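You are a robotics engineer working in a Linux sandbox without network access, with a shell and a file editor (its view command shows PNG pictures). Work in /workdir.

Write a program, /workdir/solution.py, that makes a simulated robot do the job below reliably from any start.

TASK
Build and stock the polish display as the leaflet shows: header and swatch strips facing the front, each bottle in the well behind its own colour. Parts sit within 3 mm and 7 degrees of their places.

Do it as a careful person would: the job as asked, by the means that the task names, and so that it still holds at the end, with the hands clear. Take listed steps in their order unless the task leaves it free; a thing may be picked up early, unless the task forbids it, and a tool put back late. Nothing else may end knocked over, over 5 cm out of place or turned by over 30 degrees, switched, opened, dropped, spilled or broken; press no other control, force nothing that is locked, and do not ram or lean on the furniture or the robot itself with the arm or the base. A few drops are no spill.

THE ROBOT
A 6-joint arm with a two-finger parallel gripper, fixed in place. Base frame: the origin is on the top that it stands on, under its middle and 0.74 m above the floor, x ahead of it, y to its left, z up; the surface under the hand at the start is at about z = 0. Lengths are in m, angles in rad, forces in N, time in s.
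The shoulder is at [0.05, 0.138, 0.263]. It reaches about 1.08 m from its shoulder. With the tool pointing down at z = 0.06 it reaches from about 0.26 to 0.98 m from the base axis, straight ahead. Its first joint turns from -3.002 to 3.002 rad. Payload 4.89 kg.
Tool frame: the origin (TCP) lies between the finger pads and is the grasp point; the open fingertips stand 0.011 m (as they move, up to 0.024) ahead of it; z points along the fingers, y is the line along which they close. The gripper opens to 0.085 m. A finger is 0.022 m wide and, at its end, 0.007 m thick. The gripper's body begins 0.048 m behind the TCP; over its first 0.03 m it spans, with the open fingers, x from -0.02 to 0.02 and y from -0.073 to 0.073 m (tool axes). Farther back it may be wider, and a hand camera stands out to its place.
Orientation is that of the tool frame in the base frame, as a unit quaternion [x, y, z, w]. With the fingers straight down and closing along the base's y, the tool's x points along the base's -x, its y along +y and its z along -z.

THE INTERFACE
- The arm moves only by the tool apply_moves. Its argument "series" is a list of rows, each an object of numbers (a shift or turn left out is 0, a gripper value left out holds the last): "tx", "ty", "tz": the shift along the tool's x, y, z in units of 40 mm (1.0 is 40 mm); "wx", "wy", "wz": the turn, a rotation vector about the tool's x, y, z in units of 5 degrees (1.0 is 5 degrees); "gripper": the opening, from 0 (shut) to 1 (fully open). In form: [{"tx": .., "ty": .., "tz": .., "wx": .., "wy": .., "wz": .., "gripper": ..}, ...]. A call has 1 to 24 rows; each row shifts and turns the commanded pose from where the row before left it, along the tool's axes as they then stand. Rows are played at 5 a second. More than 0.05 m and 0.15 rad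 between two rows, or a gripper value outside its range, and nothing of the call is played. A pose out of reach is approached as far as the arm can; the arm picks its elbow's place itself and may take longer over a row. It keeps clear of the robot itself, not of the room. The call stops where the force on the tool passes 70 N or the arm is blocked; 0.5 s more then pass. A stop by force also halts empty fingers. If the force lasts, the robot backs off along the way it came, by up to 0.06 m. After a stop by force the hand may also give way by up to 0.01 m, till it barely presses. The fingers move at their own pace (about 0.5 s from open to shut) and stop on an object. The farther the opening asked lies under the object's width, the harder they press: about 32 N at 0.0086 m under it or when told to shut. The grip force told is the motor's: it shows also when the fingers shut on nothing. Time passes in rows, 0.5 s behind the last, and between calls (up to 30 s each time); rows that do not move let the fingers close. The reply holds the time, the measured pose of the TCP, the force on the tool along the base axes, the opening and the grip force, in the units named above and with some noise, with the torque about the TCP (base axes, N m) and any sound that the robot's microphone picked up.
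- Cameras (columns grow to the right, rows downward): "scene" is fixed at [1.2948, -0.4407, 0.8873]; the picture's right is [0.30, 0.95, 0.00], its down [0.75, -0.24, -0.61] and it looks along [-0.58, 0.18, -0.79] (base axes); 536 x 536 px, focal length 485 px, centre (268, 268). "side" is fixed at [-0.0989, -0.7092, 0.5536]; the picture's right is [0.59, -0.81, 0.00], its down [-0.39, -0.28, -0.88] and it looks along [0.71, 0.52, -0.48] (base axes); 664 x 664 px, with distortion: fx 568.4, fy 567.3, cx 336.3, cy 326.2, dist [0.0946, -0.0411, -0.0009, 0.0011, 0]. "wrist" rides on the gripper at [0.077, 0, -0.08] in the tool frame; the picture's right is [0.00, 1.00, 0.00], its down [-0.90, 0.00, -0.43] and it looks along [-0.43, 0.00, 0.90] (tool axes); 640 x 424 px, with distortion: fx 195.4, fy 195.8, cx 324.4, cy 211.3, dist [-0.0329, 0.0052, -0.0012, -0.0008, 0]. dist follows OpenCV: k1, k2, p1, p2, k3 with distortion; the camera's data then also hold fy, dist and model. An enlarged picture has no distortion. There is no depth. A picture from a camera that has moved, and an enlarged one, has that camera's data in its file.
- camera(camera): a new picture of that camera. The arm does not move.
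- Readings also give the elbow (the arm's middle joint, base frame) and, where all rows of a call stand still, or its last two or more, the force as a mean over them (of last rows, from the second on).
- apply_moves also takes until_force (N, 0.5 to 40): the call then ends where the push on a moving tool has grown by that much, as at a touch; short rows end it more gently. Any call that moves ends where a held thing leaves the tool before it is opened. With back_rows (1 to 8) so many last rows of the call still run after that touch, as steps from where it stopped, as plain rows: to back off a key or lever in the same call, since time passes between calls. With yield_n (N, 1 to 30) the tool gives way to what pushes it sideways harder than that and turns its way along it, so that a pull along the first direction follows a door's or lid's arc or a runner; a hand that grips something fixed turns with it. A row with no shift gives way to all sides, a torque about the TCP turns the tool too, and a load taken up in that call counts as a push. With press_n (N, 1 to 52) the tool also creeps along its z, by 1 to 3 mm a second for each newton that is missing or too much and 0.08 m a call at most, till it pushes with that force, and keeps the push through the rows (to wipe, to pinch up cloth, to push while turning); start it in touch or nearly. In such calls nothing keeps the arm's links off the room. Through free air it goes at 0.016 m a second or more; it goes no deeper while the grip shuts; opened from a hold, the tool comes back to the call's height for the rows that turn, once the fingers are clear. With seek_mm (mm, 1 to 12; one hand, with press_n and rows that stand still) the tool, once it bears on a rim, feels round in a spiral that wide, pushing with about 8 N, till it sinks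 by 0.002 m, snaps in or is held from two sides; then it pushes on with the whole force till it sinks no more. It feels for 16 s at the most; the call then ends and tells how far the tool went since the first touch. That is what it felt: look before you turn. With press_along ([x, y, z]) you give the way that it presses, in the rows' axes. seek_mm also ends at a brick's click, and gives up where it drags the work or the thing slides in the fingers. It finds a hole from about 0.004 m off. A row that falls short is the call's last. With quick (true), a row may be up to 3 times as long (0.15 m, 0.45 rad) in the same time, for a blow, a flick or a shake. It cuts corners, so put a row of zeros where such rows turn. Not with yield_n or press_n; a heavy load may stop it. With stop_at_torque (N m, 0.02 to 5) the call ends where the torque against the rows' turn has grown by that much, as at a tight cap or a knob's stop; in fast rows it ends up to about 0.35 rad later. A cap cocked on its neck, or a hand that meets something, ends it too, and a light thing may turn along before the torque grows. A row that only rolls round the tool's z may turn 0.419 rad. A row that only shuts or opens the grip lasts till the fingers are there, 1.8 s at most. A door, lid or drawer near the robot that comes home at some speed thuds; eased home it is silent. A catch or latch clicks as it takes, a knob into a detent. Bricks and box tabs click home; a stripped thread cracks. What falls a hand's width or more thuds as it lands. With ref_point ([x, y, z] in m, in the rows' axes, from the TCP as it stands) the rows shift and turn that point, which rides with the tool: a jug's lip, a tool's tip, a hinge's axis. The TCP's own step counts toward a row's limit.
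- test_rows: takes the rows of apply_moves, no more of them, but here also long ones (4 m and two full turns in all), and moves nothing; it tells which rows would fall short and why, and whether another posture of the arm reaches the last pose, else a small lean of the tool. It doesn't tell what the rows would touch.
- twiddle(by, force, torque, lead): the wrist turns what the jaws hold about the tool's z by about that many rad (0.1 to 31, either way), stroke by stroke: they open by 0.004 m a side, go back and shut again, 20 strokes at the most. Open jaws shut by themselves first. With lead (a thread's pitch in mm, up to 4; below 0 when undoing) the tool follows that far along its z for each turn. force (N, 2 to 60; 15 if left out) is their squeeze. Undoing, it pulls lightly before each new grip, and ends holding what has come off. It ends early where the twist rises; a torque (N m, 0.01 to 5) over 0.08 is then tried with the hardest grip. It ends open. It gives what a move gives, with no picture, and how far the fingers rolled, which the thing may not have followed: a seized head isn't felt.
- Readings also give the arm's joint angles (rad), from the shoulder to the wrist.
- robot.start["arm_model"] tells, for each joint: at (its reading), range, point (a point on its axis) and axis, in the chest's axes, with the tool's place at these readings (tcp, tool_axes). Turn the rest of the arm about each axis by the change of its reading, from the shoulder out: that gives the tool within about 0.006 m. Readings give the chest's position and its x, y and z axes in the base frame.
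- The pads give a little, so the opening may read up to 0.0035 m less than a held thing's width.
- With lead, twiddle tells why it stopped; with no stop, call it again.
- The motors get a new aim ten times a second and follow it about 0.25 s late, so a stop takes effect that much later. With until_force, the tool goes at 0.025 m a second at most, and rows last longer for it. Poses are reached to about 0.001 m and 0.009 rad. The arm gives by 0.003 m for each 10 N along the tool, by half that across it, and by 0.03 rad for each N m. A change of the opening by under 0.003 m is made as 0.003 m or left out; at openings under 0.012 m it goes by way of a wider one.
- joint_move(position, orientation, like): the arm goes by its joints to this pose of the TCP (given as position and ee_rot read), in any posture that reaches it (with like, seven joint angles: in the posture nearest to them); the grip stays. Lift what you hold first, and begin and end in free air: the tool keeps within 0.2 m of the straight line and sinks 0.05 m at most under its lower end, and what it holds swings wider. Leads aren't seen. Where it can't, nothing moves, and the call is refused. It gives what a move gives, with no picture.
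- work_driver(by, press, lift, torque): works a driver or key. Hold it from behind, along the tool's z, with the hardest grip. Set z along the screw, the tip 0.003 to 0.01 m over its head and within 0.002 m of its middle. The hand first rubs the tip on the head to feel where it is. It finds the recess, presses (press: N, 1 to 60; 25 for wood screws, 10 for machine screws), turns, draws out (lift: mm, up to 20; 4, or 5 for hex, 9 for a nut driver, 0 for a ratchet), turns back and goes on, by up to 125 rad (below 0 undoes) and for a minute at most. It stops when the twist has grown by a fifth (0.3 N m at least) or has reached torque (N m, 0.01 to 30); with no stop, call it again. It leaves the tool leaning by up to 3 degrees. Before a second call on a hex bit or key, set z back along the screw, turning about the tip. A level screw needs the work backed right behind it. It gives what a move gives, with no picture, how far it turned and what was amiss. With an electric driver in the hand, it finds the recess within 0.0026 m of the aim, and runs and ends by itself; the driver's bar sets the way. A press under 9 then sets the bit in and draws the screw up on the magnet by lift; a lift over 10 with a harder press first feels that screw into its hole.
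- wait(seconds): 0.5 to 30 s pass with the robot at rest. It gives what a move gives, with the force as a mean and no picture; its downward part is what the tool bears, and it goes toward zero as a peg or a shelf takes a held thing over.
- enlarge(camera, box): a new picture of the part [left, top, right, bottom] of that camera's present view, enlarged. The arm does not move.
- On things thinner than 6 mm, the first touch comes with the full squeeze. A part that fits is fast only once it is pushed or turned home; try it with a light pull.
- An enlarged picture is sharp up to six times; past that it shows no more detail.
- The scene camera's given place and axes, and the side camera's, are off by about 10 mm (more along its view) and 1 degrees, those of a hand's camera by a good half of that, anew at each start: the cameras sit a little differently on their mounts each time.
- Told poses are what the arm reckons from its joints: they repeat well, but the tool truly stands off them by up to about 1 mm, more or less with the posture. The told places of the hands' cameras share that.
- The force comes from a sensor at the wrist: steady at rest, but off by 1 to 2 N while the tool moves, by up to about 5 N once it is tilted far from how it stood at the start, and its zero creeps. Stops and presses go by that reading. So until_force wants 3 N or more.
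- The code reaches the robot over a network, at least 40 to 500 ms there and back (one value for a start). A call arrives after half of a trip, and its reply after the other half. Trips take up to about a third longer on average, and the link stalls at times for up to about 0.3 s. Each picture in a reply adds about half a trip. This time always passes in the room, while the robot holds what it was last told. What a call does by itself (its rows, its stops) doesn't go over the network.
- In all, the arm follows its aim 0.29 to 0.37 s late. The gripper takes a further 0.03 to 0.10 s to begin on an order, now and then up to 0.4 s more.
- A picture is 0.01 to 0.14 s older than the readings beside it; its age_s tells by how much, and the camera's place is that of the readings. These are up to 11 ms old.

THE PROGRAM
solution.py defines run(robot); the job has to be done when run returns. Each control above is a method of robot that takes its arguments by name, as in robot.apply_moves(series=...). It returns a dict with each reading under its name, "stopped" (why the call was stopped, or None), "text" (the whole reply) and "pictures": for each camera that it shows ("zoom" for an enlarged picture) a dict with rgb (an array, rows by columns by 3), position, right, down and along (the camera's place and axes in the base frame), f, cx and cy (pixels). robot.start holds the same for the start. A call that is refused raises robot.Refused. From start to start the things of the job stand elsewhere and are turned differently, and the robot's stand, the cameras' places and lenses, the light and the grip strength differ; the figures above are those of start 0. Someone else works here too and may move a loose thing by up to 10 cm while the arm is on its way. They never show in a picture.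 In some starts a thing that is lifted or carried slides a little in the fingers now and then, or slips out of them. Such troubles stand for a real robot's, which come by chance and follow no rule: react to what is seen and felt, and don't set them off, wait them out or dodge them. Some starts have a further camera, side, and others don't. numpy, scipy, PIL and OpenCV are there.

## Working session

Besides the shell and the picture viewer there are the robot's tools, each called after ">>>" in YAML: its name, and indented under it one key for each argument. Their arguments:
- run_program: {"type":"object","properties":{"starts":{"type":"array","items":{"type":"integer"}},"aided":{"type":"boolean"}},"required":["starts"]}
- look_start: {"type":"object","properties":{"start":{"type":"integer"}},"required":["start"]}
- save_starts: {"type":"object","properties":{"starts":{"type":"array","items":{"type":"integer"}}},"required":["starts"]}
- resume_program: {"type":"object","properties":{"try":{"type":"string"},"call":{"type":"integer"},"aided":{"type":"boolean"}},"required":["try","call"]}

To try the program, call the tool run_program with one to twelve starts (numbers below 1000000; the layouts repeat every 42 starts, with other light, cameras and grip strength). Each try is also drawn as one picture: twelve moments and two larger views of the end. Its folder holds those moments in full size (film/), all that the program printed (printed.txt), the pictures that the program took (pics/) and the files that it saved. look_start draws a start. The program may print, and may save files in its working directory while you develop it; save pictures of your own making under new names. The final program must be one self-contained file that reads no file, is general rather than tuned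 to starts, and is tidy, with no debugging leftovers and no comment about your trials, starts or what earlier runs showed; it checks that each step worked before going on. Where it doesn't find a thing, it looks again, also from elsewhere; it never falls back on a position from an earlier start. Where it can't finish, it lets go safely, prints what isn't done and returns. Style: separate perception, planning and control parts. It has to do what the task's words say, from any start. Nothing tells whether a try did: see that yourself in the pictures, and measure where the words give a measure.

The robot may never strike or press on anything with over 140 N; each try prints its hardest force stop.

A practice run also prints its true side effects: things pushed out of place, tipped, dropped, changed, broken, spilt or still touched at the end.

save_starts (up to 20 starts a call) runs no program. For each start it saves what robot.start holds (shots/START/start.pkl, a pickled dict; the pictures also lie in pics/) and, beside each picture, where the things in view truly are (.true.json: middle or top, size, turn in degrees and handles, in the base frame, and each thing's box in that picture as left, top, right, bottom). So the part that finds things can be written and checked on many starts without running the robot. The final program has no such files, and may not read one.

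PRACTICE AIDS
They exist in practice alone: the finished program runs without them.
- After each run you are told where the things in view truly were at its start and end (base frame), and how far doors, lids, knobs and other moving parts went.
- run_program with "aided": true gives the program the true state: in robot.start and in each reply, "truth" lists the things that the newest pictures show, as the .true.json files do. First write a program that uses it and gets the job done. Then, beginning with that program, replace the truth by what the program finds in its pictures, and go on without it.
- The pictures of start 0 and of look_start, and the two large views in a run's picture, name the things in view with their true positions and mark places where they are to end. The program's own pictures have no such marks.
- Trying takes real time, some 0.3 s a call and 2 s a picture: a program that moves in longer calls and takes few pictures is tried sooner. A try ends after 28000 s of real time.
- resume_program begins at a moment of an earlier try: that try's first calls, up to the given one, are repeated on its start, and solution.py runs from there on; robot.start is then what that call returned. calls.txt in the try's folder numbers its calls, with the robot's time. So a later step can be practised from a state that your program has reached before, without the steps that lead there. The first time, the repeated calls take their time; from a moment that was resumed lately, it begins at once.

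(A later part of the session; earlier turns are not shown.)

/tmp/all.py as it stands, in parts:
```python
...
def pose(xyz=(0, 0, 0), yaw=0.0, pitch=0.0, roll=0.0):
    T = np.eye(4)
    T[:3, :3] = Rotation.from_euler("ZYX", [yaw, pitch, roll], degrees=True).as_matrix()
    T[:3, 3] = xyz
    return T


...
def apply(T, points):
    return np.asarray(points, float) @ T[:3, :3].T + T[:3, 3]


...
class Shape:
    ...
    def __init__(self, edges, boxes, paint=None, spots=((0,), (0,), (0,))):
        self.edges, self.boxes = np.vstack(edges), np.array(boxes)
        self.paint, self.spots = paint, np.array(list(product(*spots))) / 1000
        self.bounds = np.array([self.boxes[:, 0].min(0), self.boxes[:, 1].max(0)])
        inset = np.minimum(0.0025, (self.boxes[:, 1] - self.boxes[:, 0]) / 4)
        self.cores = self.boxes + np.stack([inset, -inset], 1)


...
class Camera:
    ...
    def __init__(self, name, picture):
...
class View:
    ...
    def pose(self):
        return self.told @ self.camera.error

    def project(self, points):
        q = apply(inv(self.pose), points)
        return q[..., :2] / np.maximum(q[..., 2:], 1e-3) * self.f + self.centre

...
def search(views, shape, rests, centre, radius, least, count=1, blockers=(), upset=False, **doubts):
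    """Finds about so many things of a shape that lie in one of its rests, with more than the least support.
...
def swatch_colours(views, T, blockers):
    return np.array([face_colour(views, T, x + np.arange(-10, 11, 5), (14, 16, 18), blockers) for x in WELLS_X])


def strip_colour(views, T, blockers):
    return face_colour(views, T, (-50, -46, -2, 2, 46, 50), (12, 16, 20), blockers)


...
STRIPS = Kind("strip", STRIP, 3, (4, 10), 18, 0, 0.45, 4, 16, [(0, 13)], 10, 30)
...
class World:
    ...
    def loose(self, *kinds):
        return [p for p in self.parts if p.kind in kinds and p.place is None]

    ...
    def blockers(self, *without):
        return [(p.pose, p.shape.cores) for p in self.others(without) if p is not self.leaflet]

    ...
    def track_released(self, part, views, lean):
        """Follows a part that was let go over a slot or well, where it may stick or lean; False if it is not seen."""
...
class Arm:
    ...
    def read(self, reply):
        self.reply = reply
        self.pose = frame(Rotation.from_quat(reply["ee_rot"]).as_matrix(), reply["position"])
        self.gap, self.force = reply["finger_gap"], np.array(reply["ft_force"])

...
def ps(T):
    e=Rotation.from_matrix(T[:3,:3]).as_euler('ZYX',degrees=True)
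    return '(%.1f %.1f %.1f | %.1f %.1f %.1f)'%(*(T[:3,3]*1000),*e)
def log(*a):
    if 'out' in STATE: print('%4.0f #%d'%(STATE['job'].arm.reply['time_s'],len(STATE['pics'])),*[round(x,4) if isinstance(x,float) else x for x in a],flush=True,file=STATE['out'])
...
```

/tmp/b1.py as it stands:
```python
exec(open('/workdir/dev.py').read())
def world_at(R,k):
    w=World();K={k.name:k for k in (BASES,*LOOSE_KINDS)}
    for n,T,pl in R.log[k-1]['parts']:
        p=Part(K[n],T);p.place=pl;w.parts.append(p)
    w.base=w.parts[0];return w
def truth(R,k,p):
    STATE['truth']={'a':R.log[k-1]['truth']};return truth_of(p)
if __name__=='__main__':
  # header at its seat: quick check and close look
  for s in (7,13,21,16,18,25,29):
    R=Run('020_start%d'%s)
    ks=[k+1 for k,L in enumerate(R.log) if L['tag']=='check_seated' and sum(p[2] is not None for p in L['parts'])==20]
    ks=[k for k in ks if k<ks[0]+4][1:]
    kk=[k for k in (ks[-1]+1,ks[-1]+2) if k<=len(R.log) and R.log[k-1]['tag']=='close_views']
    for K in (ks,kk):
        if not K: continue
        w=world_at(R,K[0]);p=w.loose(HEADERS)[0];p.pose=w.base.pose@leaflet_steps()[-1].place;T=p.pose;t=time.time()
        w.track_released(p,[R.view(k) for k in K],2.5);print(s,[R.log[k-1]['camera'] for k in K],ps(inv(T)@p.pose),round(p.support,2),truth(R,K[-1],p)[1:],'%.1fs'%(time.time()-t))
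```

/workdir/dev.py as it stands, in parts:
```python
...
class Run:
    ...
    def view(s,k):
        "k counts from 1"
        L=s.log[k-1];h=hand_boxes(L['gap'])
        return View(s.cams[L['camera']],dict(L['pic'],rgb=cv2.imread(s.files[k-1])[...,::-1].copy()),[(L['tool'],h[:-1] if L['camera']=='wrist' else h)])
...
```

```bash
cd /workdir && for s in 1 10 11 14; do echo "=== $s"; awk '/HOOK/{print} /pick (bottom|middle|top) strip/{f=1} f' runs/021_start$s/log.txt | grep -vE "display|play |truth [a-z]" | cut -c1-190 | head -48; done
```

```text
=== 1
 116 #28 HOOK drop strip 1 where 2
 297 #76 pick bottom strip (572.7 -409.2 4.0 | 4.4 0.0 4.0) grasp (-4.3 0.0 39.3 | 0.0 -10.0 180.0) 0.0
 305 #77   confirm strip (0.4 0.0 -0.0 | -0.0 -0.0 -0.0) 0.89
 314 #80   in hand 3 (-0.2 -0.6 0.1 | -0.2 -0.1 -0.3) 0.76
 321 #84   in hand 3 (0.1 -0.2 0.1 | 0.1 -0.1 -0.2) 0.81
 330 #84   down (-0.2 -0.2 -0.2 | -0.0 -0.1 -0.3) [-1.2 -0.3  7.9] [0.08, 0.14, -0.02] 
 335 #88   seated (0.1 -0.0 0.0 | 0.1 -0.0 0.1) 0.82 [0.08 0.12 0.17]
 335 #88 pick middle strip (577.9 -478.1 3.5 | 4.4 -0.0 0.9) grasp (-4.3 0.0 39.3 | 0.0 -10.0 180.0) 0.0
 343 #89   confirm strip (0.6 -0.2 0.1 | -0.0 0.0 0.0) 0.84
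 352 #92   in hand 3 (-0.5 -0.2 0.2 | -0.0 0.1 0.2) 0.69
 363 #92   LOST at (573.0 -281.0 90.9 | -1.0 0.0 0.2) 0.0 None
 366 #92 SETBACK middle strip it is not in the fingers (568.7 -280.5 180.9 | -0.9 -10.3 179.9) 0.0158
 375 #94   below (3.7 -1.1 -2.5 | 0.2 -0.1 0.1) 2 0.51
 375 #94   seated (4.3 -2.1 -3.0 | 0.3 -0.1 0.1) 0.51 [-2.91  5.64  0.3 ]
 375 #94 pick middle strip (577.4 -288.2 58.1 | -0.8 -0.0 0.1) grasp (-4.3 0.0 39.3 | 0.0 -10.0 180.0) 0.0
 380 #95   confirm strip (-0.0 -1.1 -0.0 | -0.2 0.0 0.0) 0.39
 380 #95 SETBACK middle strip it was moved (573.0 -288.6 132.5 | -0.8 -9.8 -179.8) 0.0158
 389 #97   below (3.6 -1.1 -2.2 | 0.2 -0.1 0.6) 2 0.5
 389 #97   seated (4.2 -2.1 -2.7 | 0.3 -0.1 0.6) 0.5 [-2.55  5.46  0.63]
 389 #97 pick middle strip (577.3 -288.2 58.4 | -0.8 -0.1 0.6) grasp (-4.3 0.0 39.3 | 0.0 -10.0 180.0) 0.0
 394 #98   confirm strip (-1.6 -0.1 0.0 | -0.8 -0.0 -0.3) 0.43
 394 #98 SETBACK middle strip it was moved (572.1 -288.8 132.5 | -1.0 -10.1 -179.5) 0.0158
 402 #100   below (3.8 -1.5 -2.3 | 0.2 -0.1 0.0) 2 0.51
 402 #100   seated (4.4 -2.5 -2.8 | 0.3 -0.1 0.0) 0.51 [-2.64  5.72  0.27]
 402 #100 pick middle strip (577.5 -288.5 58.4 | -0.8 -0.0 0.0) grasp (-4.3 0.0 39.3 | 0.0 -10.0 180.0) 0.0
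 408 #101   confirm strip (-1.2 0.0 0.0 | -0.8 -0.0 -0.3) 0.46
 414 #101   LOST at (576.2 -288.8 58.4 | -1.6 -0.1 -0.4) 0.0 None
 417 #101 SETBACK middle strip it is not in the fingers (571.5 -288.4 147.6 | -1.6 -9.8 179.6) 0.0158
 421 #101     TRUTH elsewhere silver swatch strip [0.572, -0.301, 0.022] -1.0 90
 421 #101     TRUTH tilt silver swatch strip [0.572, -0.301, 0.022] -1.0 90
 425 #103   below (1.3 1.6 0.2 | 0.1 0.1 -0.6) 2 0.29
 435 #105   below (-8.2 -3.1 7.7 | 0.6 0.1 15.1) 2 0.49
 435 #105   seated (-5.1 -5.4 5.0 | 0.1 -0.0 14.9) 0.49 [ 5.5  10.97 14.89]
 435 #105 pick middle strip (568.0 -291.3 66.1 | -1.0 0.0 14.9) grasp (-4.3 0.0 39.3 | 0.0 -10.0 180.0) 0.0
 440 #106   confirm strip (-3.0 -0.6 0.0 | 0.0 0.0 0.0) 0.65
 446 #106   LOST at (565.0 -292.3 65.7 | -0.9 -0.0 14.7) 0.0 None
 449 #106 SETBACK middle strip it is not in the fingers (561.3 -302.0 154.0 | -3.5 -9.7 -165.1) 0.0158
 458 #108   below (0.9 1.3 0.2 | 0.1 0.0 -0.9) 2 0.29
 467 #110   below (-1.8 0.7 -0.4 | 0.0 0.0 18.6) 2 0.63
 467 #110   seated (-9.8 -5.2 4.7 | 0.2 -0.0 33.5) 0.63 [ 5.8  15.77 33.5 ]
 467 #110 pick middle strip (563.3 -291.0 65.8 | -0.9 -0.0 33.5) grasp (-4.3 0.0 39.3 | 0.0 -10.0 180.0) 0.0
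 473 #111   confirm strip (1.2 0.0 -0.0 | -0.0 -0.0 0.5) 0.73
 479 #111   LOST at (564.5 -291.4 65.4 | -0.7 -0.2 33.9) 0.0 None
 482 #111 SETBACK middle strip it is not in the fingers (559.6 -312.9 148.0 | -6.3 -8.5 -145.8) 0.0158
 491 #113   below (1.1 1.6 0.2 | 0.1 -0.0 -0.2) 2 0.29
 500 #115   below (0.1 0.2 0.3 | -0.0 0.0 0.4) 2 0.58
 500 #115   seated (-8.6 -5.1 5.0 | 0.2 0.0 34.3) 0.58 [ 6.19 15.13 34.32]
 500 #115 pick top strip (575.3 -443.6 3.7 | 4.3 -0.1 2.6) grasp (-4.3 0.0 39.3 | 0.0 -10.0 180.0) 0.0
=== 10
 113 #28 HOOK drop strip 1 where 0
 330 #81 pick bottom strip (640.9 -407.6 4.8 | 3.8 -0.1 4.3) grasp (-4.3 0.0 39.3 | 0.0 -10.0 180.0) 0.0
 338 #82   confirm strip (0.4 -0.6 -0.0 | -0.1 -0.0 -0.3) 0.83
 346 #85   in hand 3 (0.2 0.2 -0.1 | -0.3 -0.5 -0.2) 0.56
 352 #89   in hand 3 (-0.0 -0.2 0.3 | 0.1 -0.0 -0.2) 0.77
 361 #89   down (0.0 -0.2 0.3 | 0.0 -0.2 0.2) [ 0.3 -1.9  0.9] [0.26, 0.11, 0.05] stopped in row 14:
 365 #93   seated (-0.3 0.4 0.6 | 0.0 -0.2 0.7) 0.78 [0.88 0.69 0.72]
 365 #93 pick middle strip (646.2 -478.3 4.0 | 3.7 -0.1 -3.3) grasp (-4.3 0.0 39.3 | 0.0 -10.0 180.0) 0.0
 372 #94   confirm strip (0.1 -0.7 0.0 | 0.0 0.0 -0.8) 0.85
 380 #97   in hand 3 (0.1 0.2 0.6 | -0.0 -0.1 0.2) 0.57
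 387 #97   LOST at (645.2 -490.6 33.7 | 3.5 -0.2 -3.8) 0.0 None
 390 #97 SETBACK middle strip it is not in the fingers (640.6 -488.3 122.6 | 4.3 -9.7 176.0) 0.016
 393 #97     TRUTH elsewhere silver swatch strip [0.648, -0.507, 0.002] 6.0 90
 393 #97     TRUTH tilt silver swatch strip [0.648, -0.507, 0.002] 6.0 90
 398 #99   below (0.9 2.2 9.6 | 0.1 0.0 -13.2) 2 0.44
 406 #101   confirm strip (0.2 -2.1 -0.0 | 0.2 0.0 0.7) 0.16
 406 #101 zone [ 0.65 -0.49  0.03] ['strip', 'fallen strip'] [('strip', 0.76), ('strip', 0.68), ('strip', 0.57), ('strip', 0.52), ('fallen strip', 0.58)]
 425 #105   study fallen strip (736.7 -497.8 2.0 | -84.1 1.2 90.2) 0.58 True None
 425 #105   found again strip (736.7 -497.8 2.0 | -84.1 1.2 90.2) 0.58 None [-0.66 -0.62 -0.58]
 425 #105   seated (119.7 -199.2 -59.5 | -79.3 1.2 90.3) 0.44 [-57.24 264.76 114.87]
 425 #105 pick middle strip (736.7 -497.8 2.0 | -84.1 1.2 90.2) grasp (0.0 23.0 107.0 | 90.0 45.0 180.0) 0.0
 431 #106   confirm fallen strip (0.2 -0.0 0.7 | 0.0 0.1 0.2) 0.58
 436 #106   LOST at (735.2 -497.9 -3.4 | -83.9 1.2 90.0) 0.0 None
 440 #106 SETBACK middle strip it is not in the fingers (630.6 -509.2 74.0 | 5.0 -45.4 -178.5) 0.0339
 445 #106     TRUTH elsewhere silver swatch strip [0.65, -0.531, 0.002] 0.0 90
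 449 #108   below (3.5 1.4 5.4 | 0.2 -6.1 -0.8) 2 0.16
 458 #110   confirm strip (1.8 0.8 -0.1 | -1.7 0.0 0.0) 0.16
 458 #110   confirm fallen strip (0.5 0.0 -0.7 | -0.0 -1.7 0.1) 0.08
 458 #110 zone [ 0.74 -0.5  -0.  ] ['strip', 'fallen strip', 'strip', 'fallen strip'] [('strip', 0.6), ('strip', 0.56), ('strip', 0.54), ('strip', 0.54), ('strip', 0.53), ('strip', 0.51)]
 475 #114   print [1.18 0.25]
 475 #114   study strip (645.8 -435.4 4.0 | -0.5 -0.1 -23.7) 0.6219 True [-0.41 -0.59 -1.3 ]
 475 #114   found again strip (645.8 -435.4 4.0 | -0.5 -0.1 -23.7) 0.62 [-0.41 -0.59 -1.3 ] [-0.96 -1.12 -1.59]
 484 #118   print [0.01 0.07]
 484 #118   study strip (656.1 -383.8 9.1 | -2.5 3.0 2.5) 0.2104 False [-0.42 -0.43 -0.41]
 495 #120 zone [ 0.74 -0.5  -0.  ] ['strip', 'fallen strip'] [('strip', 0.86), ('strip', 0.62), ('strip', 0.59), ('strip', 0.53), ('fallen strip', 0.59)]
 519 #124   study fallen strip (739.1 -530.8 1.8 | -89.9 1.1 90.1) 0.5546 True None
 519 #124   found again fallen strip (739.1 -530.8 1.8 | -89.9 1.1 90.1) 0.55 None [-0.66 -0.62 -0.58]
 519 #124   seated (125.0 -231.8 -59.7 | -85.1 1.1 90.2) 0.16 [-57.5  284.82 117.97]
 519 #124 pick middle strip (739.1 -530.8 1.8 | -89.9 1.1 90.1) grasp (0.0 23.0 107.0 | 90.0 45.0 180.0) 0.0
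 524 #125   confirm fallen strip (0.4 -0.0 -0.0 | 0.0 -0.0 0.1) 0.56
 532 #128   in hand 3 (0.0 0.2 -0.2 | 0.1 -0.2 -0.1) 0.58
 544 #132   in hand 3 (0.3 0.7 0.7 | 0.1 -0.1 -0.0) 0.56
 550 #132   down (0.6 -0.7 0.1 | -0.1 -0.2 -0.4) [-1.7 -3.5  7.8] [0.16, 0.07, 0.03] 
 564 #132     TRUTH elsewhere silver swatch strip [0.634, -0.302, 0.15] 85.0 90
 568 #134   plank (634.9 -289.4 66.5 | -4.7 -0.1 9.0) 0.6406
 568 #134   print [0.05 1.1  0.05 0.05]
 568 #134 pick middle strip (621.2 -302.4 155.1 | 85.2 81.0 89.8) grasp (-15.9 0.0 39.0 | 0.0 -40.0 180.0) 0.0
 568 #134 SETBACK middle strip there is no clear way (730.1 -159.9 243.7 | 160.0 7.9 179.8) 0.0339
=== 11
 108 #28 HOOK drop strip 2 where 0
 270 #76 pick bottom strip (598.8 -302.3 4.1 | 6.2 -0.1 -0.5) grasp (-4.3 0.0 39.3 | 0.0 -10.0 180.0) 0.0
 277 #77   confirm strip (1.0 -0.1 0.1 | -0.1 0.0 0.3) 0.85
 285 #80   in hand 3 (-1.1 0.3 0.0 | -0.1 0.0 0.0) 0.73
 291 #84   in hand 3 (-0.5 0.1 0.1 | 0.0 -0.0 -0.0) 0.74
 299 #84   down (-1.6 0.1 0.1 | 0.0 0.1 0.1) [-0.1 -0.9  0.1] [-0.09, 0.04, -0.01] stopped in row 14:
 303 #88   seated (-1.0 -0.3 -0.6 | 0.2 -0.1 -0.1) 0.79 [-0.47  1.21  0.19]
 303 #88 pick middle strip (606.3 -371.2 3.7 | 6.1 -0.1 -3.7) grasp (-4.3 0.0 39.3 | 0.0 -10.0 180.0) 0.0
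 310 #89   confirm strip (0.9 0.2 0.1 | -0.0 0.0 0.3) 0.87
 318 #92   in hand 3 (-1.0 0.2 0.3 | 0.2 0.1 0.3) 0.7
 324 #96   in hand 3 (-1.0 0.3 -0.3 | -0.1 0.1 0.1) 0.69
 333 #96   down (-0.3 -0.6 -0.2 | -0.2 0.0 -0.2) [-1.1  1.2  9.1] [0.08, 0.17, 0.02] 
 337 #100   seated (-1.3 -0.8 -1.0 | 0.0 -0.1 0.3) 0.71 [-0.86  1.89  0.29]
 337 #100 pick top strip (602.5 -336.5 4.0 | 6.0 -0.1 -1.4) grasp (-4.3 0.0 39.3 | 0.0 -10.0 180.0) 0.0
 344 #101   confirm strip (0.7 0.4 0.1 | 0.0 0.0 0.7) 0.87
 352 #104   in hand 3 (-1.0 0.5 -0.3 | 0.1 0.0 0.1) 0.69
 358 #104   LOST at (601.7 -349.4 33.3 | 6.0 -0.1 -0.6) 0.0 None
 361 #104 SETBACK top strip it is not in the fingers (598.7 -349.9 122.6 | 6.0 -10.3 179.3) 0.016
 369 #106   below (-0.3 0.5 2.1 | 0.0 0.2 17.3) 2 0.41
 378 #108   confirm strip (-1.5 2.0 -0.2 | 0.1 0.0 0.1) 0.2
 378 #108 zone [ 0.6  -0.35  0.03] ['strip', 'fallen strip'] [('strip', 0.78), ('strip', 0.58), ('fallen strip', 0.83), ('fallen strip', 0.71)]
 396 #112   study fallen strip (692.9 -354.9 11.7 | -83.9 -0.3 90.0) 0.678 True None
 396 #112   found again strip (692.9 -354.9 11.7 | -83.9 -0.3 90.0) 0.68 None [-0.96 -1.13 -1.7 ]
 396 #112   seated (85.6 -224.5 -85.3 | -81.9 -0.4 90.1) 0.41 [-83.18 294.97 115.3 ]
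 396 #112 pick top strip (692.9 -354.9 11.7 | -83.9 -0.3 90.0) grasp (0.0 23.0 107.0 | 90.0 45.0 180.0) 0.0
 401 #113   confirm fallen strip (-0.1 -0.0 -0.7 | 0.0 -0.1 -0.0) 0.69
 409 #116   in hand 3 (-0.4 0.6 0.3 | -0.2 0.0 0.2) 0.67
 420 #120   in hand 3 (-0.3 0.2 -0.2 | -0.1 0.1 0.1) 0.68
 427 #120   down (1.2 -0.4 -0.0 | -0.0 -0.2 -0.3) [-1.3  1.6  9.7] [-0.14, 0.13, 0.1] 
 445 #122   plank (615.0 -128.1 101.3 | -1.5 0.2 -8.4) 0.6454
 445 #122   print [0.04 1.08 0.24 0.22]
 445 #122 pick top strip (603.2 -114.7 190.3 | -92.6 81.5 -91.1) grasp (-6.4 -0.0 39.8 | 180.0 15.0 180.0) 0.0
 445 #122 SETBACK top strip there is no clear way (550.8 31.3 259.5 | -0.3 -5.6 -180.0) 0.0338
 453 #124   below (1.2 1.7 -0.3 | -0.1 0.2 -0.6) 2 0.27
 462 #126   below (4.4 0.3 -0.4 | 0.1 0.1 3.1) 2 0.61
 462 #126   seated (-12.0 12.1 88.8 | -91.2 81.6 -88.3) 0.61 [178.11  77.21  90.31]
 462 #126 pick top strip (602.7 -115.0 185.8 | -93.0 81.6 -88.5) grasp (-8.5 -0.0 40.0 | 180.0 20.0 180.0) 0.0
 473 #127   confirm strip (-0.0 -0.1 -0.7 | 0.1 -0.0 -1.6) 0.81
 484 #130   in hand 3 (0.6 -0.3 0.1 | 0.2 -0.0 -0.1) 0.52
 492 #134   in hand 3 (-1.0 0.1 0.7 | -0.1 -0.3 0.0) 0.73
 500 #134   down (0.7 -0.2 0.4 | 0.0 -0.1 0.1) [-0.8  1.8  8.6] [0.0, 0.02, 0.0] 
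 504 #138   seated (-0.9 -0.7 -0.2 | 0.1 -0.1 0.2) 0.74 [-0.08  1.21  0.29]
 504 #138 STOPPED strips only
 510 #138 END ['bottle 1 of the bottom row', 'bottle 2 of the bottom row', 'bottle 3 of the bottom row', 'bottle 4 of the bottom row', 'bottle 1 of the middle row', 'bottle 2 of the middle r
=== 14
 130 #28 HOOK drop strip 0 where 2
 328 #76 pick bottom strip (685.6 -360.5 4.8 | -0.9 -0.2 1.4) grasp (-4.3 0.0 39.3 | 0.0 -10.0 180.0) 0.0
 338 #77   confirm strip (-0.3 0.2 -0.0 | 0.0 -0.0 -1.5) 0.73
 348 #80   in hand 3 (-0.2 -0.5 0.0 | 0.1 0.2 -0.2) 0.62
 360 #80   LOST at (656.3 -291.3 42.7 | -5.8 -0.0 -0.0) 0.0 None
 363 #80 SETBACK bottom strip it is not in the fingers (652.1 -290.4 130.7 | -5.9 -10.1 -179.8) 0.0161
 372 #82   below (-2.4 1.2 0.3 | 0.0 -0.2 1.0) 2 0.47
 372 #82   seated (-2.4 1.2 0.3 | 0.0 -0.2 1.0) 0.47 [0.71 2.67 0.99]
 372 #82 pick middle strip (684.6 -428.3 4.8 | -0.9 -0.2 1.6) grasp (-4.3 0.0 39.3 | 0.0 -10.0 180.0) 0.0
 380 #83   confirm strip (-0.6 -0.3 -0.1 | -0.1 -0.0 -1.5) 0.75
 390 #86   in hand 3 (-0.2 -0.4 -0.3 | 0.3 0.6 -0.0) 0.63
 398 #90   in hand 3 (0.7 0.3 -0.3 | -0.2 -0.4 -0.0) 0.7
 408 #90   down (1.0 0.0 -0.0 | 0.0 0.0 0.0) [-0.4  1.5  9.4] [0.03, 0.18, -0.01] 
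 414 #94   seated (1.9 -0.3 -0.5 | -0.0 -0.1 0.8) 0.72 [-0.39  1.97  0.81]
 414 #94 pick top strip (685.1 -393.8 4.9 | -0.9 -0.1 3.3) grasp (-4.3 0.0 39.3 | 0.0 -10.0 180.0) 0.0
 422 #95   confirm strip (-0.2 -0.1 -0.1 | -0.0 -0.0 -1.3) 0.61
 432 #98   in hand 3 (-0.1 -0.3 -0.3 | -0.0 0.3 -0.1) 0.67
 440 #102   in hand 3 (0.4 0.0 -0.0 | -0.0 -0.2 0.0) 0.76
 450 #102   down (-0.2 -0.3 0.2 | -0.2 -0.1 -0.0) [1.4 0.4 9.1] [-0.02, 0.31, -0.02] 
 455 #106   seated (-0.3 -0.4 -0.4 | 0.3 0.0 0.6) 0.75 [-0.35  0.7   0.7 ]
 455 #106 STOPPED strips only
 464 #106 END ['bottle 1 of the bottom row', 'bottle 2 of the bottom row', 'bottle 3 of the bottom row', 'bottle 4 of the bottom row', 'bottle 1 of the middle row', 'bottle 2 of the middle r
```

```bash
cd /workdir && echo "=== 10"; awk '/^ 568 #134 SETBACK/{f=1} f' runs/021_start10/log.txt | grep -vE "display|play |truth [a-z]" | cut -c1-170 | head -16; for s in 17 12 20; do echo "=== $s"; awk '/HOOK/{print} /pick (bottom|middle|top) strip/{g=1} g&&/LOST/{f=1} f' runs/021_start$s/log.txt | grep -vE "display|play |truth [a-z]" | cut -c1-170 | head -42; done
```

```text
=== 10
 568 #134 SETBACK middle strip there is no clear way (730.1 -159.9 243.7 | 160.0 7.9 179.8) 0.0339
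 578 #136   below (-0.4 1.4 -0.2 | -0.2 0.0 0.4) 2 0.26
 587 #138   below (5.1 0.0 0.1 | -0.4 -0.0 -0.6) 2 0.58
 587 #138   seated (-12.1 -14.5 88.6 | 89.2 81.4 88.5) 0.58 [177.85  77.45  90.16]
 587 #138 pick middle strip (621.4 -301.6 150.1 | 85.1 81.5 89.1) grasp (-15.9 -0.0 39.0 | 180.0 40.0 180.0) 0.0
 587 #138 SETBACK middle strip there is no clear way (723.3 -172.1 329.6 | 160.1 2.9 179.7) 0.0339
 596 #140   below (-1.3 1.3 -0.3 | -0.2 -0.0 0.7) 2 0.27
 605 #142   below (-0.2 -0.2 0.1 | -0.0 -0.0 0.4) 2 0.59
 605 #142   seated (-12.0 -14.8 88.7 | 89.0 81.4 88.8) 0.59 [178.01  77.67  90.16]
 605 #142 pick middle strip (621.5 -301.8 150.2 | 84.9 81.5 89.3) grasp (-17.5 0.0 38.3 | 0.0 -45.0 180.0) 0.0
 616 #143   confirm strip (-0.0 -0.7 -0.7 | -0.0 -0.0 -1.2) 0.72
 627 #146   in hand 3 (-0.6 0.3 -0.4 | 0.0 -0.2 0.3) 0.63
 635 #150   in hand 3 (-0.2 0.3 1.8 | 0.1 0.4 0.0) 0.69
 643 #150   down (0.4 -0.3 0.6 | 0.0 -0.4 -0.4) [ 2.8 -2.2 10. ] [0.4, 0.21, 0.31] 
 648 #154   seated (0.3 -0.7 0.5 | 0.2 -0.1 0.2) 0.74 [0.73 0.99 0.35]
 648 #154 pick top strip (645.8 -435.4 4.0 | -0.5 -0.1 -23.7) grasp (-4.3 0.0 39.3 | 0.0 -10.0 180.0) 0.0
=== 17
 100 #27 HOOK drop strip 0 where 1
 284 #79   LOST at (636.0 89.7 33.8 | 45.6 -0.2 0.3) 0.0 None
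 287 #79 SETBACK bottom strip it is not in the fingers (632.2 85.6 123.0 | 45.5 -10.4 -179.9) 0.016
 291 #79     TRUTH elsewhere cream swatch strip [0.625, 0.099, 0.002] 45.0 90
 291 #79     TRUTH tilt cream swatch strip [0.625, 0.099, 0.002] 45.0 90
 295 #81   below (-0.5 -2.2 7.5 | 0.0 0.0 22.3) 2 0.46
 295 #81   seated (45.9 -69.9 -0.9 | -1.3 -0.2 22.4) 0.46 [ 0.11 87.58 22.41]
 295 #81 pick bottom strip (646.8 77.6 11.6 | 45.8 -0.1 22.3) grasp (-4.3 0.0 39.3 | 0.0 -10.0 180.0) 0.0
 301 #82   confirm strip (-0.6 1.3 0.0 | -0.0 0.0 1.5) 0.59
 306 #82   LOST at (645.4 78.0 12.1 | 45.5 -0.0 23.9) 0.0 None
 309 #82 SETBACK bottom strip it is not in the fingers (653.3 63.7 97.3 | 41.4 -9.1 -155.8) 0.016
 316 #84   below (1.1 -0.2 -2.2 | 0.0 -0.0 10.2) 2 0.59
 316 #84   seated (46.4 -68.0 -2.5 | -1.3 -0.2 34.0) 0.59 [-1.14 88.25 34.06]
 316 #84 pick bottom strip (645.8 79.3 10.0 | 45.8 -0.2 34.0) grasp (-4.3 0.0 39.3 | 0.0 -10.0 180.0) 0.0
 323 #85   confirm strip (-2.4 0.2 0.0 | -0.0 -0.0 -0.7) 0.7
 325 #85   touch (2.1 -0.2 -14.0 | 0.1 -0.4 -0.1)
 328 #85 SETBACK bottom strip the fingers met something beside it (661.2 53.8 89.4 | 40.3 -8.1 -146.4) 0.016
 336 #87   below (-0.4 0.0 -0.2 | 0.0 -0.0 0.2) 2 0.59
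 336 #87   seated (46.1 -67.9 -2.7 | -1.3 -0.2 34.3) 0.59 [-1.25 87.96 34.3 ]
 336 #87 pick bottom strip (645.4 79.1 9.8 | 45.8 -0.2 34.2) grasp (-4.3 0.0 39.3 | 0.0 -10.0 180.0) 0.0
 342 #88   confirm strip (-2.4 0.0 0.0 | -0.0 0.0 -0.5) 0.7
 345 #88   touch (3.0 -0.6 -13.8 | -0.1 0.4 0.1)
 347 #88 SETBACK bottom strip the fingers met something beside it (662.7 53.7 89.5 | 40.0 -8.9 -145.6) 0.016
 356 #90   below (7.5 0.1 2.4 | -0.0 -0.1 -0.5) 2 0.62
 356 #90   seated (53.6 -69.3 -0.6 | -1.3 -0.2 33.8) 0.62 [ 0.85 93.09 33.84]
 356 #90 pick bottom strip (651.5 83.7 11.9 | 45.7 -0.2 33.7) grasp (-4.3 0.0 39.3 | 0.0 -10.0 180.0) 0.0
 362 #91   confirm strip (0.0 0.0 0.0 | 0.0 -0.0 -0.6) 0.63
 365 #91   touch (1.3 -0.2 -11.1 | 0.2 0.2 0.2)
 367 #91 SETBACK bottom strip the fingers met something beside it (667.3 60.6 89.0 | 39.9 -8.7 -146.2) 0.016
 376 #93   below (0.4 -0.2 -0.1 | -0.0 0.0 0.3) 2 0.64
 376 #93   seated (54.0 -69.4 -0.9 | -1.3 -0.2 34.1) 0.64 [ 0.56 93.48 34.12]
 376 #93 pick bottom strip (651.9 83.9 11.6 | 45.7 -0.2 34.0) grasp (-4.3 0.0 39.3 | 0.0 -10.0 180.0) 0.0
 382 #94   confirm strip (0.0 -0.1 0.0 | -0.0 -0.0 -0.8) 0.63
 384 #94   touch (1.4 -0.1 -11.1 | -0.2 0.1 -0.0)
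 387 #94 SETBACK bottom strip the fingers met something beside it (668.3 61.1 88.9 | 40.4 -8.8 -146.2) 0.016
 395 #96   below (0.4 0.2 -0.0 | -0.0 -0.0 -0.1) 2 0.65
 395 #96   seated (54.4 -69.3 -0.8 | -1.3 -0.2 34.0) 0.65 [ 0.64 93.58 34.03]
 395 #96 pick middle strip (693.6 34.6 3.4 | 45.8 0.0 5.6) grasp (-4.3 0.0 39.3 | 0.0 -10.0 180.0) 0.0
 401 #97   confirm strip (-1.3 -0.4 0.1 | 0.0 0.0 -0.6) 0.73
 409 #97     TRUTH tilt silver swatch strip [0.696, 0.03, 0.046] 46.0 4
 409 #100   in hand 3 (0.2 -0.5 0.4 | -0.1 0.1 -0.3) 0.41
 415 #104   in hand 3 (0.1 0.2 0.8 | -0.0 -0.2 -0.1) 0.67
=== 12
 137 #28 HOOK drop strip 0 where 1
 385 #80   LOST at (589.9 -394.7 33.9 | -0.0 -0.1 2.2) 0.0 None
 389 #80 SETBACK bottom strip it is not in the fingers (586.0 -395.9 124.2 | -0.3 -10.1 -177.4) 0.0159
 393 #80     TRUTH elsewhere cream swatch strip [0.589, -0.386, 0.01] 0.0 40
 393 #80     TRUTH tilt cream swatch strip [0.589, -0.386, 0.01] 0.0 40
 399 #82   below (-0.3 -2.0 8.2 | 0.5 -0.5 21.6) 2 0.47
 399 #82   seated (25.3 -48.9 -0.3 | -0.0 -0.6 24.4) 0.47 [ 1.54 59.66 24.44]
 399 #82 pick bottom strip (590.4 -409.3 12.4 | 0.5 -0.6 24.4) grasp (-4.3 0.0 39.3 | 0.0 -10.0 180.0) 0.0
 407 #83   confirm strip (-1.2 -0.2 0.0 | -0.7 0.0 0.6) 0.52
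 414 #83   LOST at (589.2 -409.9 12.2 | 0.0 -0.4 24.9) 0.0 None
 418 #83 SETBACK bottom strip it is not in the fingers (584.9 -426.8 98.7 | -4.3 -9.6 -154.8) 0.0159
 428 #85   below (0.8 -0.5 -2.9 | -0.0 0.3 10.0) 2 0.59
 428 #85   seated (25.0 -48.3 -3.1 | -0.5 -0.0 35.1) 0.59 [-1.95 61.04 35.08]
 428 #85 pick bottom strip (590.1 -408.7 9.5 | 0.0 0.0 35.0) grasp (-4.3 0.0 39.3 | 0.0 -10.0 180.0) 0.0
 437 #86   confirm strip (-2.8 -0.1 -0.0 | 0.0 -0.0 -0.0) 0.69
 444 #86   LOST at (587.2 -408.8 9.2 | -0.0 -0.1 35.0) 0.0 None
 447 #86 SETBACK bottom strip it is not in the fingers (582.6 -431.0 92.0 | -5.8 -8.3 -144.5) 0.0159
 458 #88   below (-0.1 0.1 0.3 | -0.0 0.0 -0.1) 2 0.58
 458 #88   seated (22.1 -48.4 -3.0 | -0.5 -0.0 35.0) 0.58 [-1.79 59.99 34.97]
 458 #88 pick bottom strip (587.1 -408.9 9.7 | 0.1 0.0 34.9) grasp (-4.3 0.0 39.3 | 0.0 -10.0 180.0) 0.0
 466 #89   confirm strip (-1.0 0.0 -0.0 | 0.0 -0.0 -0.0) 0.7
 473 #89   LOST at (586.2 -408.5 9.8 | -0.1 0.1 35.2) 0.0 None
 477 #89 SETBACK bottom strip it is not in the fingers (581.8 -431.5 91.6 | -5.8 -8.0 -144.4) 0.0159
 488 #91   below (-1.4 -0.1 -0.1 | -0.0 0.0 0.4) 2 0.59
 488 #91   seated (19.7 -48.4 -3.1 | -0.5 0.0 35.4) 0.59 [-1.91 59.26 35.38]
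 488 #91 pick bottom strip (584.8 -408.9 9.6 | 0.1 0.0 35.3) grasp (-4.3 0.0 39.3 | 0.0 -10.0 180.0) 0.0
 496 #92   confirm strip (1.3 0.4 -0.0 | 0.0 -0.0 -0.1) 0.72
 503 #92   LOST at (586.0 -408.9 9.5 | 0.2 -0.0 35.3) 0.0 None
 506 #92 SETBACK bottom strip it is not in the fingers (581.8 -431.9 92.7 | -5.6 -8.2 -144.4) 0.0159
 517 #94   below (-3.4 -0.3 -0.2 | -0.0 -0.0 0.0) 2 0.59
 517 #94   seated (17.7 -48.2 -3.2 | -0.5 -0.0 35.3) 0.59 [-2.03 58.41 35.32]
 517 #94 pick bottom strip (582.7 -408.7 9.5 | 0.1 0.0 35.3) grasp (-4.3 0.0 39.3 | 0.0 -10.0 180.0) 0.0
 526 #95   confirm strip (1.6 -0.1 -0.0 | -0.0 -0.0 0.0) 0.69
 533 #95   LOST at (584.4 -408.7 9.4 | 0.1 0.0 35.0) 0.0 None
 536 #95 SETBACK bottom strip it is not in the fingers (580.3 -431.7 92.1 | -5.6 -8.0 -144.6) 0.0159
 547 #97   below (-0.1 -0.1 -0.1 | 0.0 0.0 0.0) 2 0.58
 547 #97   seated (19.1 -48.3 -3.4 | -0.5 0.0 35.3) 0.58 [-2.26 58.96 35.33]
 547 #97 pick middle strip (590.2 -475.8 4.1 | 0.1 0.1 1.7) grasp (-4.3 0.0 39.3 | 0.0 -10.0 180.0) 0.0
 556 #98   confirm strip (0.5 0.3 0.0 | -0.0 0.0 -0.0) 0.83
 566 #101   in hand 3 (-0.2 -0.3 -0.1 | -0.1 -0.2 -0.2) 0.61
 575 #105   in hand 3 (0.1 -0.2 0.2 | -0.1 0.1 -0.1) 0.7
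 586 #105   down (0.7 0.5 0.2 | 0.1 -0.0 0.2) [-1.   1.7  8.7] [0.02, 0.08, 0.01] 
=== 20
 121 #28 HOOK drop strip 1 where 1
 399 #96   LOST at (589.6 -413.3 34.3 | 0.1 0.1 -1.6) 0.0 None
 402 #96 SETBACK middle strip it is not in the fingers (585.2 -411.9 123.6 | 0.2 -9.9 178.1) 0.0161
 407 #96     TRUTH tilt silver swatch strip [0.59, -0.427, 0.012] 0.0 90
 411 #98   below (8.1 5.3 19.3 | 0.4 0.1 -21.1) 2 0.32
 422 #100   confirm strip (-0.3 2.9 -0.3 | 0.1 -0.0 2.4) 0.2
 422 #100 zone [ 0.59 -0.41  0.03] ['strip', 'fallen strip'] [('strip', 0.73), ('strip', 0.69), ('strip', 0.61), ('strip', 0.53), ('strip', 0.46), ('fallen strip', 0.66)]
 441 #104   study fallen strip (500.1 -428.4 11.7 | 90.3 -0.5 89.9) 0.6363 True None
 441 #104   found again strip (500.1 -428.4 11.7 | 90.3 -0.5 89.9) 0.64 None [-0.66 -0.64 -0.6 ]
 441 #104   seated (-81.3 -171.3 -50.2 | 90.0 -0.6 89.9) 0.32 [-48.09 221.35 120.28]
 441 #104 pick middle strip (500.1 -428.4 11.7 | 90.3 -0.5 89.9) grasp (0.0 23.0 107.0 | 90.0 45.0 180.0) 0.0
 453 #105   confirm fallen strip (0.3 0.0 -0.7 | -0.0 -0.1 0.0) 0.76
 462 #108   in hand 3 (-0.5 0.4 0.8 | -0.0 -0.1 0.1) 0.56
 475 #112   in hand 3 (-0.0 -0.8 0.1 | -0.1 0.1 -0.2) 0.65
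 483 #112   down (0.1 -0.7 0.1 | -0.2 -0.0 -0.7) [-1.1  0.9  9. ] [0.05, 0.1, 0.07] 
 498 #112     TRUTH elsewhere silver swatch strip [0.581, -0.245, 0.15] 90.0 90
 503 #114   plank (580.8 -258.3 66.6 | 0.4 0.1 -3.3) 0.5522
 503 #114   print [1.21 0.04 0.03 0.04]
 503 #114 pick middle strip (593.4 -252.8 156.2 | 89.7 -86.5 -89.2) grasp (8.5 -0.0 40.0 | 180.0 -20.0 180.0) 0.0
 517 #115   confirm strip (0.0 -0.1 0.3 | 0.0 -0.0 0.0) 0.12
 517 #115 SETBACK middle strip it was moved (552.9 -246.0 280.2 | -168.9 69.7 -168.4) 0.0156
 528 #117   below (-2.9 0.2 -2.2 | 0.2 10.5 1.3) 2 0.21
 538 #119   below (-0.6 1.3 0.3 | 0.6 0.3 -10.6) 2 0.4
 548 #121   confirm strip (-0.0 2.1 0.0 | 0.0 0.1 1.1) 0.32
 548 #121 zone [ 0.59 -0.25  0.16] ['strip', 'fallen strip'] [('strip', 0.66), ('strip', 0.6), ('strip', 0.52), ('fallen strip', 0.81), ('fallen strip', 0.67)]
 568 #123 zone [ 0.59 -0.25  0.16] ['strip', 'fallen strip'] [('strip', 0.77), ('strip', 0.74), ('strip', 0.67), ('strip', 0.6), ('strip', 0.55), ('strip', 0.52)]
 596 #127   print [0.03 0.09]
 596 #127   study strip (591.6 -428.2 6.7 | 179.9 -0.1 18.1) 0.3359 False [-1.41 -1.37 -1.31]
 605 #130   print [0.07 0.07]
 605 #130   study strip (791.8 -294.6 0.8 | 89.3 0.1 -15.6) 0.2553 False [-0.35 -0.36 -0.35]
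 617 #132 zone [ 0.58 -0.36  0.  ] ['strip', 'fallen strip'] [('strip', 0.72), ('strip', 0.69), ('strip', 0.68), ('strip', 0.67), ('strip', 0.62), ('strip', 0.5)]
 647 #136   print [0.15 0.67]
 647 #136   study strip (418.1 -237.9 8.8 | -90.8 -0.0 -25.3) 0.386 True [-0.7  -0.71 -0.69]
 666 #140   print [0.03 0.08]
 666 #140   study strip (786.0 -275.3 10.9 | 89.2 0.2 -23.2) 0.249 False [-0.29 -0.29 -0.28]
 680 #144   print [0.04 0.43]
 680 #144   study strip (578.7 -347.5 -0.4 | -179.8 -0.3 20.6) 0.3045 True [-1.67 -1.66 -1.6 ]
 692 #146 zone [ 0.25 -0.33  0.  ] ['strip', 'fallen strip'] [('strip', 0.73), ('strip', 0.63), ('strip', 0.6), ('strip', 0.56), ('strip', 0.52), ('strip', 0.48)]
 724 #150   print [0.13 0.14]
 724 #150   study strip (416.5 -246.5 1.4 | -91.1 -0.4 21.7) 0.3741 False [-0.94 -0.91 -0.86]
 746 #153   print [0.12 0.38]
 746 #153   study strip (157.9 -316.9 1.9 | 89.2 0.0 15.0) 0.2976 True [-0.85 -0.81 -0.82]
```

```bash
cd /workdir && cat > /tmp/c4.py <<'EOF'
exec(open('/tmp/b1.py').read().split("if __name__")[0])
import re
from multiprocessing import Pool
def one(d):
    out=[]
    if not os.path.exists(d+'/log.pkl'): return out
    R=Run(os.path.basename(d));R.dir=d;name=None;seen=0
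    R=Run.__new__(Run);g=glob.glob
    glob.glob=lambda p:[d] if p.startswith('/workdir/runs/') and p.endswith(os.path.basename(d)+'*') else g(p)
    R.__init__(os.path.basename(d));glob.glob=g
    for l in open(d+'/log.txt'):
        if 'SETBACK' in l: name=l.split('SETBACK')[1].split()[1]
        m=re.search(r'#(\d+)\s+below .*\) (\d) ',l)
        if m and name=='strip' and seen<5:
            seen+=1
            k,n=int(m[1]),int(m[2]);K=list(range(k-n+1,k+1));w=world_at(R,k);views=[R.view(j) for j in K]
            c=[p for p in w.loose(STRIPS)]
            if not c or not views: continue
            p=min(c,key=lambda p:sum(np.linalg.norm(v.project(apply(p.pose,Z*.0125))-v.size/2) for v in views))
            w.track_released(p,views,18 if p.pose[2,3]<0.009 else 0)
            b=w.blockers(p);st=np.linalg.norm(swatch_colours(views,p.pose,b)-strip_colour(views,p.pose,b),axis=1)
            tr=truth(R,k,p)
            out.append('%s #%d %s %.2f %s %s'%(d[-11:],k,ps(p.pose),p.support,st,tr and (tr[0],tr[1],tr[-1])))
    return out
with Pool(2) as P:
    for o in P.map(one,sorted(glob.glob('/workdir/runs/02[01]*'))): print(*o,sep='\n') if o else 0
EOF
python /tmp/c4.py
```

```text
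020_start13 #80 (634.5 -395.0 3.7 | 0.15 -0.11 -2.37) 0.64 [1.31 0.7  0.93 1.55] None
020_start16 #97 (608.6 -440.6 3.7 | -0.85 -0.02 21.10) 0.61 [nan nan nan nan] None
020_start16 #101 (607.0 -442.4 7.4 | -0.92 -0.04 32.91) 0.66 [nan nan nan nan] None
020_start25 #73 (551.5 -398.8 4.0 | -9.73 0.00 -1.14) 0.54 [1.52 0.39 1.22 1.03] ('cream', array([0.38, 0.57, 0.47]), 0)
/020_start4 #77 (606.8 -417.9 3.6 | -7.42 -0.10 -3.69) 0.63 [0.97 1.18 1.17 1.37] ('silver', array([0.06, 0.04, 0.89]), 0)
/020_start4 #81 (604.5 -415.9 6.4 | -7.85 1.69 -0.13) 0.68 [0.96 1.16 1.17 1.4 ] ('silver', array([-0.86, -0.19,  1.05]), 2)
/020_start4 #85 (607.4 -417.6 10.3 | -7.06 -0.08 -22.29) 0.41 [0.92 1.1  1.06 1.29] ('silver', array([-0.58,  8.27, -7.25]), 90)
/020_start4 #138 (610.5 -378.8 0.0 | -7.29 0.21 25.41) 0.44 [nan nan nan nan] ('silver', array([  1.21, -21.3 ,  10.89]), 90)
/021_start1 #94 (577.4 -288.2 58.1 | -0.84 -0.04 0.14) 0.51 [0.03 0.06 0.1  0.09] ('silver', array([-4.5 ,  7.2 , 11.38]), 0)
/021_start1 #97 (577.3 -288.2 58.4 | -0.83 -0.08 0.56) 0.50 [0.06 0.02 0.12 0.07] ('silver', array([-4.38,  7.39, 11.06]), 0)
/021_start1 #100 (577.5 -288.5 58.4 | -0.84 -0.05 0.04) 0.51 [0.09 0.05 0.11 0.05] ('silver', array([-4.61,  7.5 , 11.14]), 0)
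/021_start1 #103 (575.0 -285.4 60.8 | -0.98 0.08 -0.56) 0.29 [0.08 0.07 0.02 0.04] None
/021_start1 #105 (575.2 -286.9 56.8 | -0.95 0.01 2.69) 0.29 [0.06 0.01 0.13 0.13] None
021_start10 #99 (647.1 -476.1 13.5 | 3.83 -0.05 -17.25) 0.44 [0.11 0.03 0.05 0.11] None
021_start10 #108 (644.8 -438.5 10.2 | 1.77 2.25 -15.15) 0.46 [1.3  0.67 0.96 1.52] None
021_start10 #136 (634.1 -287.7 61.2 | -4.85 0.09 0.38) 0.26 [0.14 0.13 0.02 0.19] None
021_start10 #138 (621.4 -301.3 150.1 | 85.06 81.43 90.05) 0.58 [1.17 1.22 1.14 1.32] ('silver', array([0.14, 0.39, 0.13]), 90)
021_start10 #140 (633.2 -287.7 61.1 | -4.82 0.08 0.67) 0.27 [0.15 0.14 0.03 0.18] None
021_start11 #106 (602.9 -335.5 6.2 | 6.10 0.12 16.58) 0.41 [0.11 0.03 0.06 0.25] None
021_start11 #124 (615.1 -126.3 95.9 | -1.57 0.24 -0.57) 0.27 [0.17 0.12 0.03 0.04] None
021_start11 #126 (602.7 -115.2 185.4 | -93.05 81.46 -90.55) 0.60 [1.2  0.69 1.01 1.67] None
021_start12 #82 (590.4 -409.3 12.4 | 0.55 -0.58 24.39) 0.47 [nan nan nan nan] None
021_start12 #85 (588.2 -409.3 13.1 | 0.05 0.04 28.52) 0.49 [nan nan nan nan] None
021_start12 #88 (587.1 -408.9 9.7 | 0.06 0.02 34.93) 0.58 [nan nan nan nan] None
021_start12 #91 (582.8 -408.9 9.6 | 0.06 0.03 35.33) 0.60 [nan nan nan nan] None
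021_start12 #94 (582.7 -408.7 9.4 | 0.05 0.02 35.12) 0.59 [nan nan nan nan] None
021_start14 #82 (653.6 -295.3 12.9 | -5.96 -0.26 0.95) 0.47 [0.22 0.08 0.08 0.13] ('cream', array([2.06, 4.88, 7.52]), 0)
021_start17 #81 (646.8 77.6 11.6 | 45.76 -0.14 22.31) 0.46 [nan nan nan nan] None
021_start17 #84 (646.0 78.8 13.7 | 45.78 -0.18 27.80) 0.52 [nan nan nan nan] None
021_start17 #87 (645.4 79.1 9.8 | 45.76 -0.17 34.22) 0.59 [nan nan nan nan] None
021_start17 #90 (642.0 73.8 11.8 | 45.74 -0.22 33.71) 0.62 [nan nan nan nan] None
021_start17 #93 (651.9 83.8 11.6 | 45.72 -0.18 33.89) 0.64 [nan nan nan nan] None
021_start20 #98 (598.3 -422.0 23.2 | 0.35 0.19 -22.86) 0.32 [0.24 0.03 0.37 1.11] None
021_start20 #117 (577.8 -258.1 58.7 | 0.61 10.56 1.20) 0.21 [1.04 1.01 0.32  nan] None
021_start20 #119 (593.4 -249.8 158.8 | 87.46 -85.92 -87.42) 0.40 [1.1  1.26 1.26 1.45] ('silver', array([-8.44,  5.44, -0.18]), 90)
021_start20 #193 (579.0 -257.1 62.6 | 0.05 -0.46 1.26) 0.20 [0.14 0.09 0.03 0.16] None
021_start20 #195 (593.0 -249.4 157.9 | 87.43 -85.52 -87.99) 0.42 [1.11 1.27 1.26 1.45] ('silver', array([-7.62,  4.92, -0.51]), 90)
021_start32 #82 (572.3 -326.0 12.3 | 1.05 -0.06 0.07) 0.25 [0.01 0.04 0.12 0.05] None
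021_start32 #106 (568.6 -270.6 62.0 | 1.09 -0.06 -1.43) 0.43 [0.01 0.05 0.12 0.21] ('silver', array([2.56, 5.01, 7.6 ]), 0)
021_start32 #173 (567.5 -272.8 59.4 | 1.02 0.04 -1.56) 0.46 [0.39 0.22 0.07 0.09] ('silver', array([ 4.58,  7.05, 10.27]), 0)
021_start32 #179 (572.4 -273.6 63.1 | 1.55 -0.52 -1.14) 0.39 [1.   1.03 0.63 0.47] ('silver', array([-0.3 , -0.64, -1.63]), 8)
021_start32 #181 (573.8 -271.2 67.9 | 1.17 0.05 -2.85) 0.41 [0.06 0.01 0.01 0.04] ('silver', array([-1.82, -3.06, -6.5 ]), 8)
```

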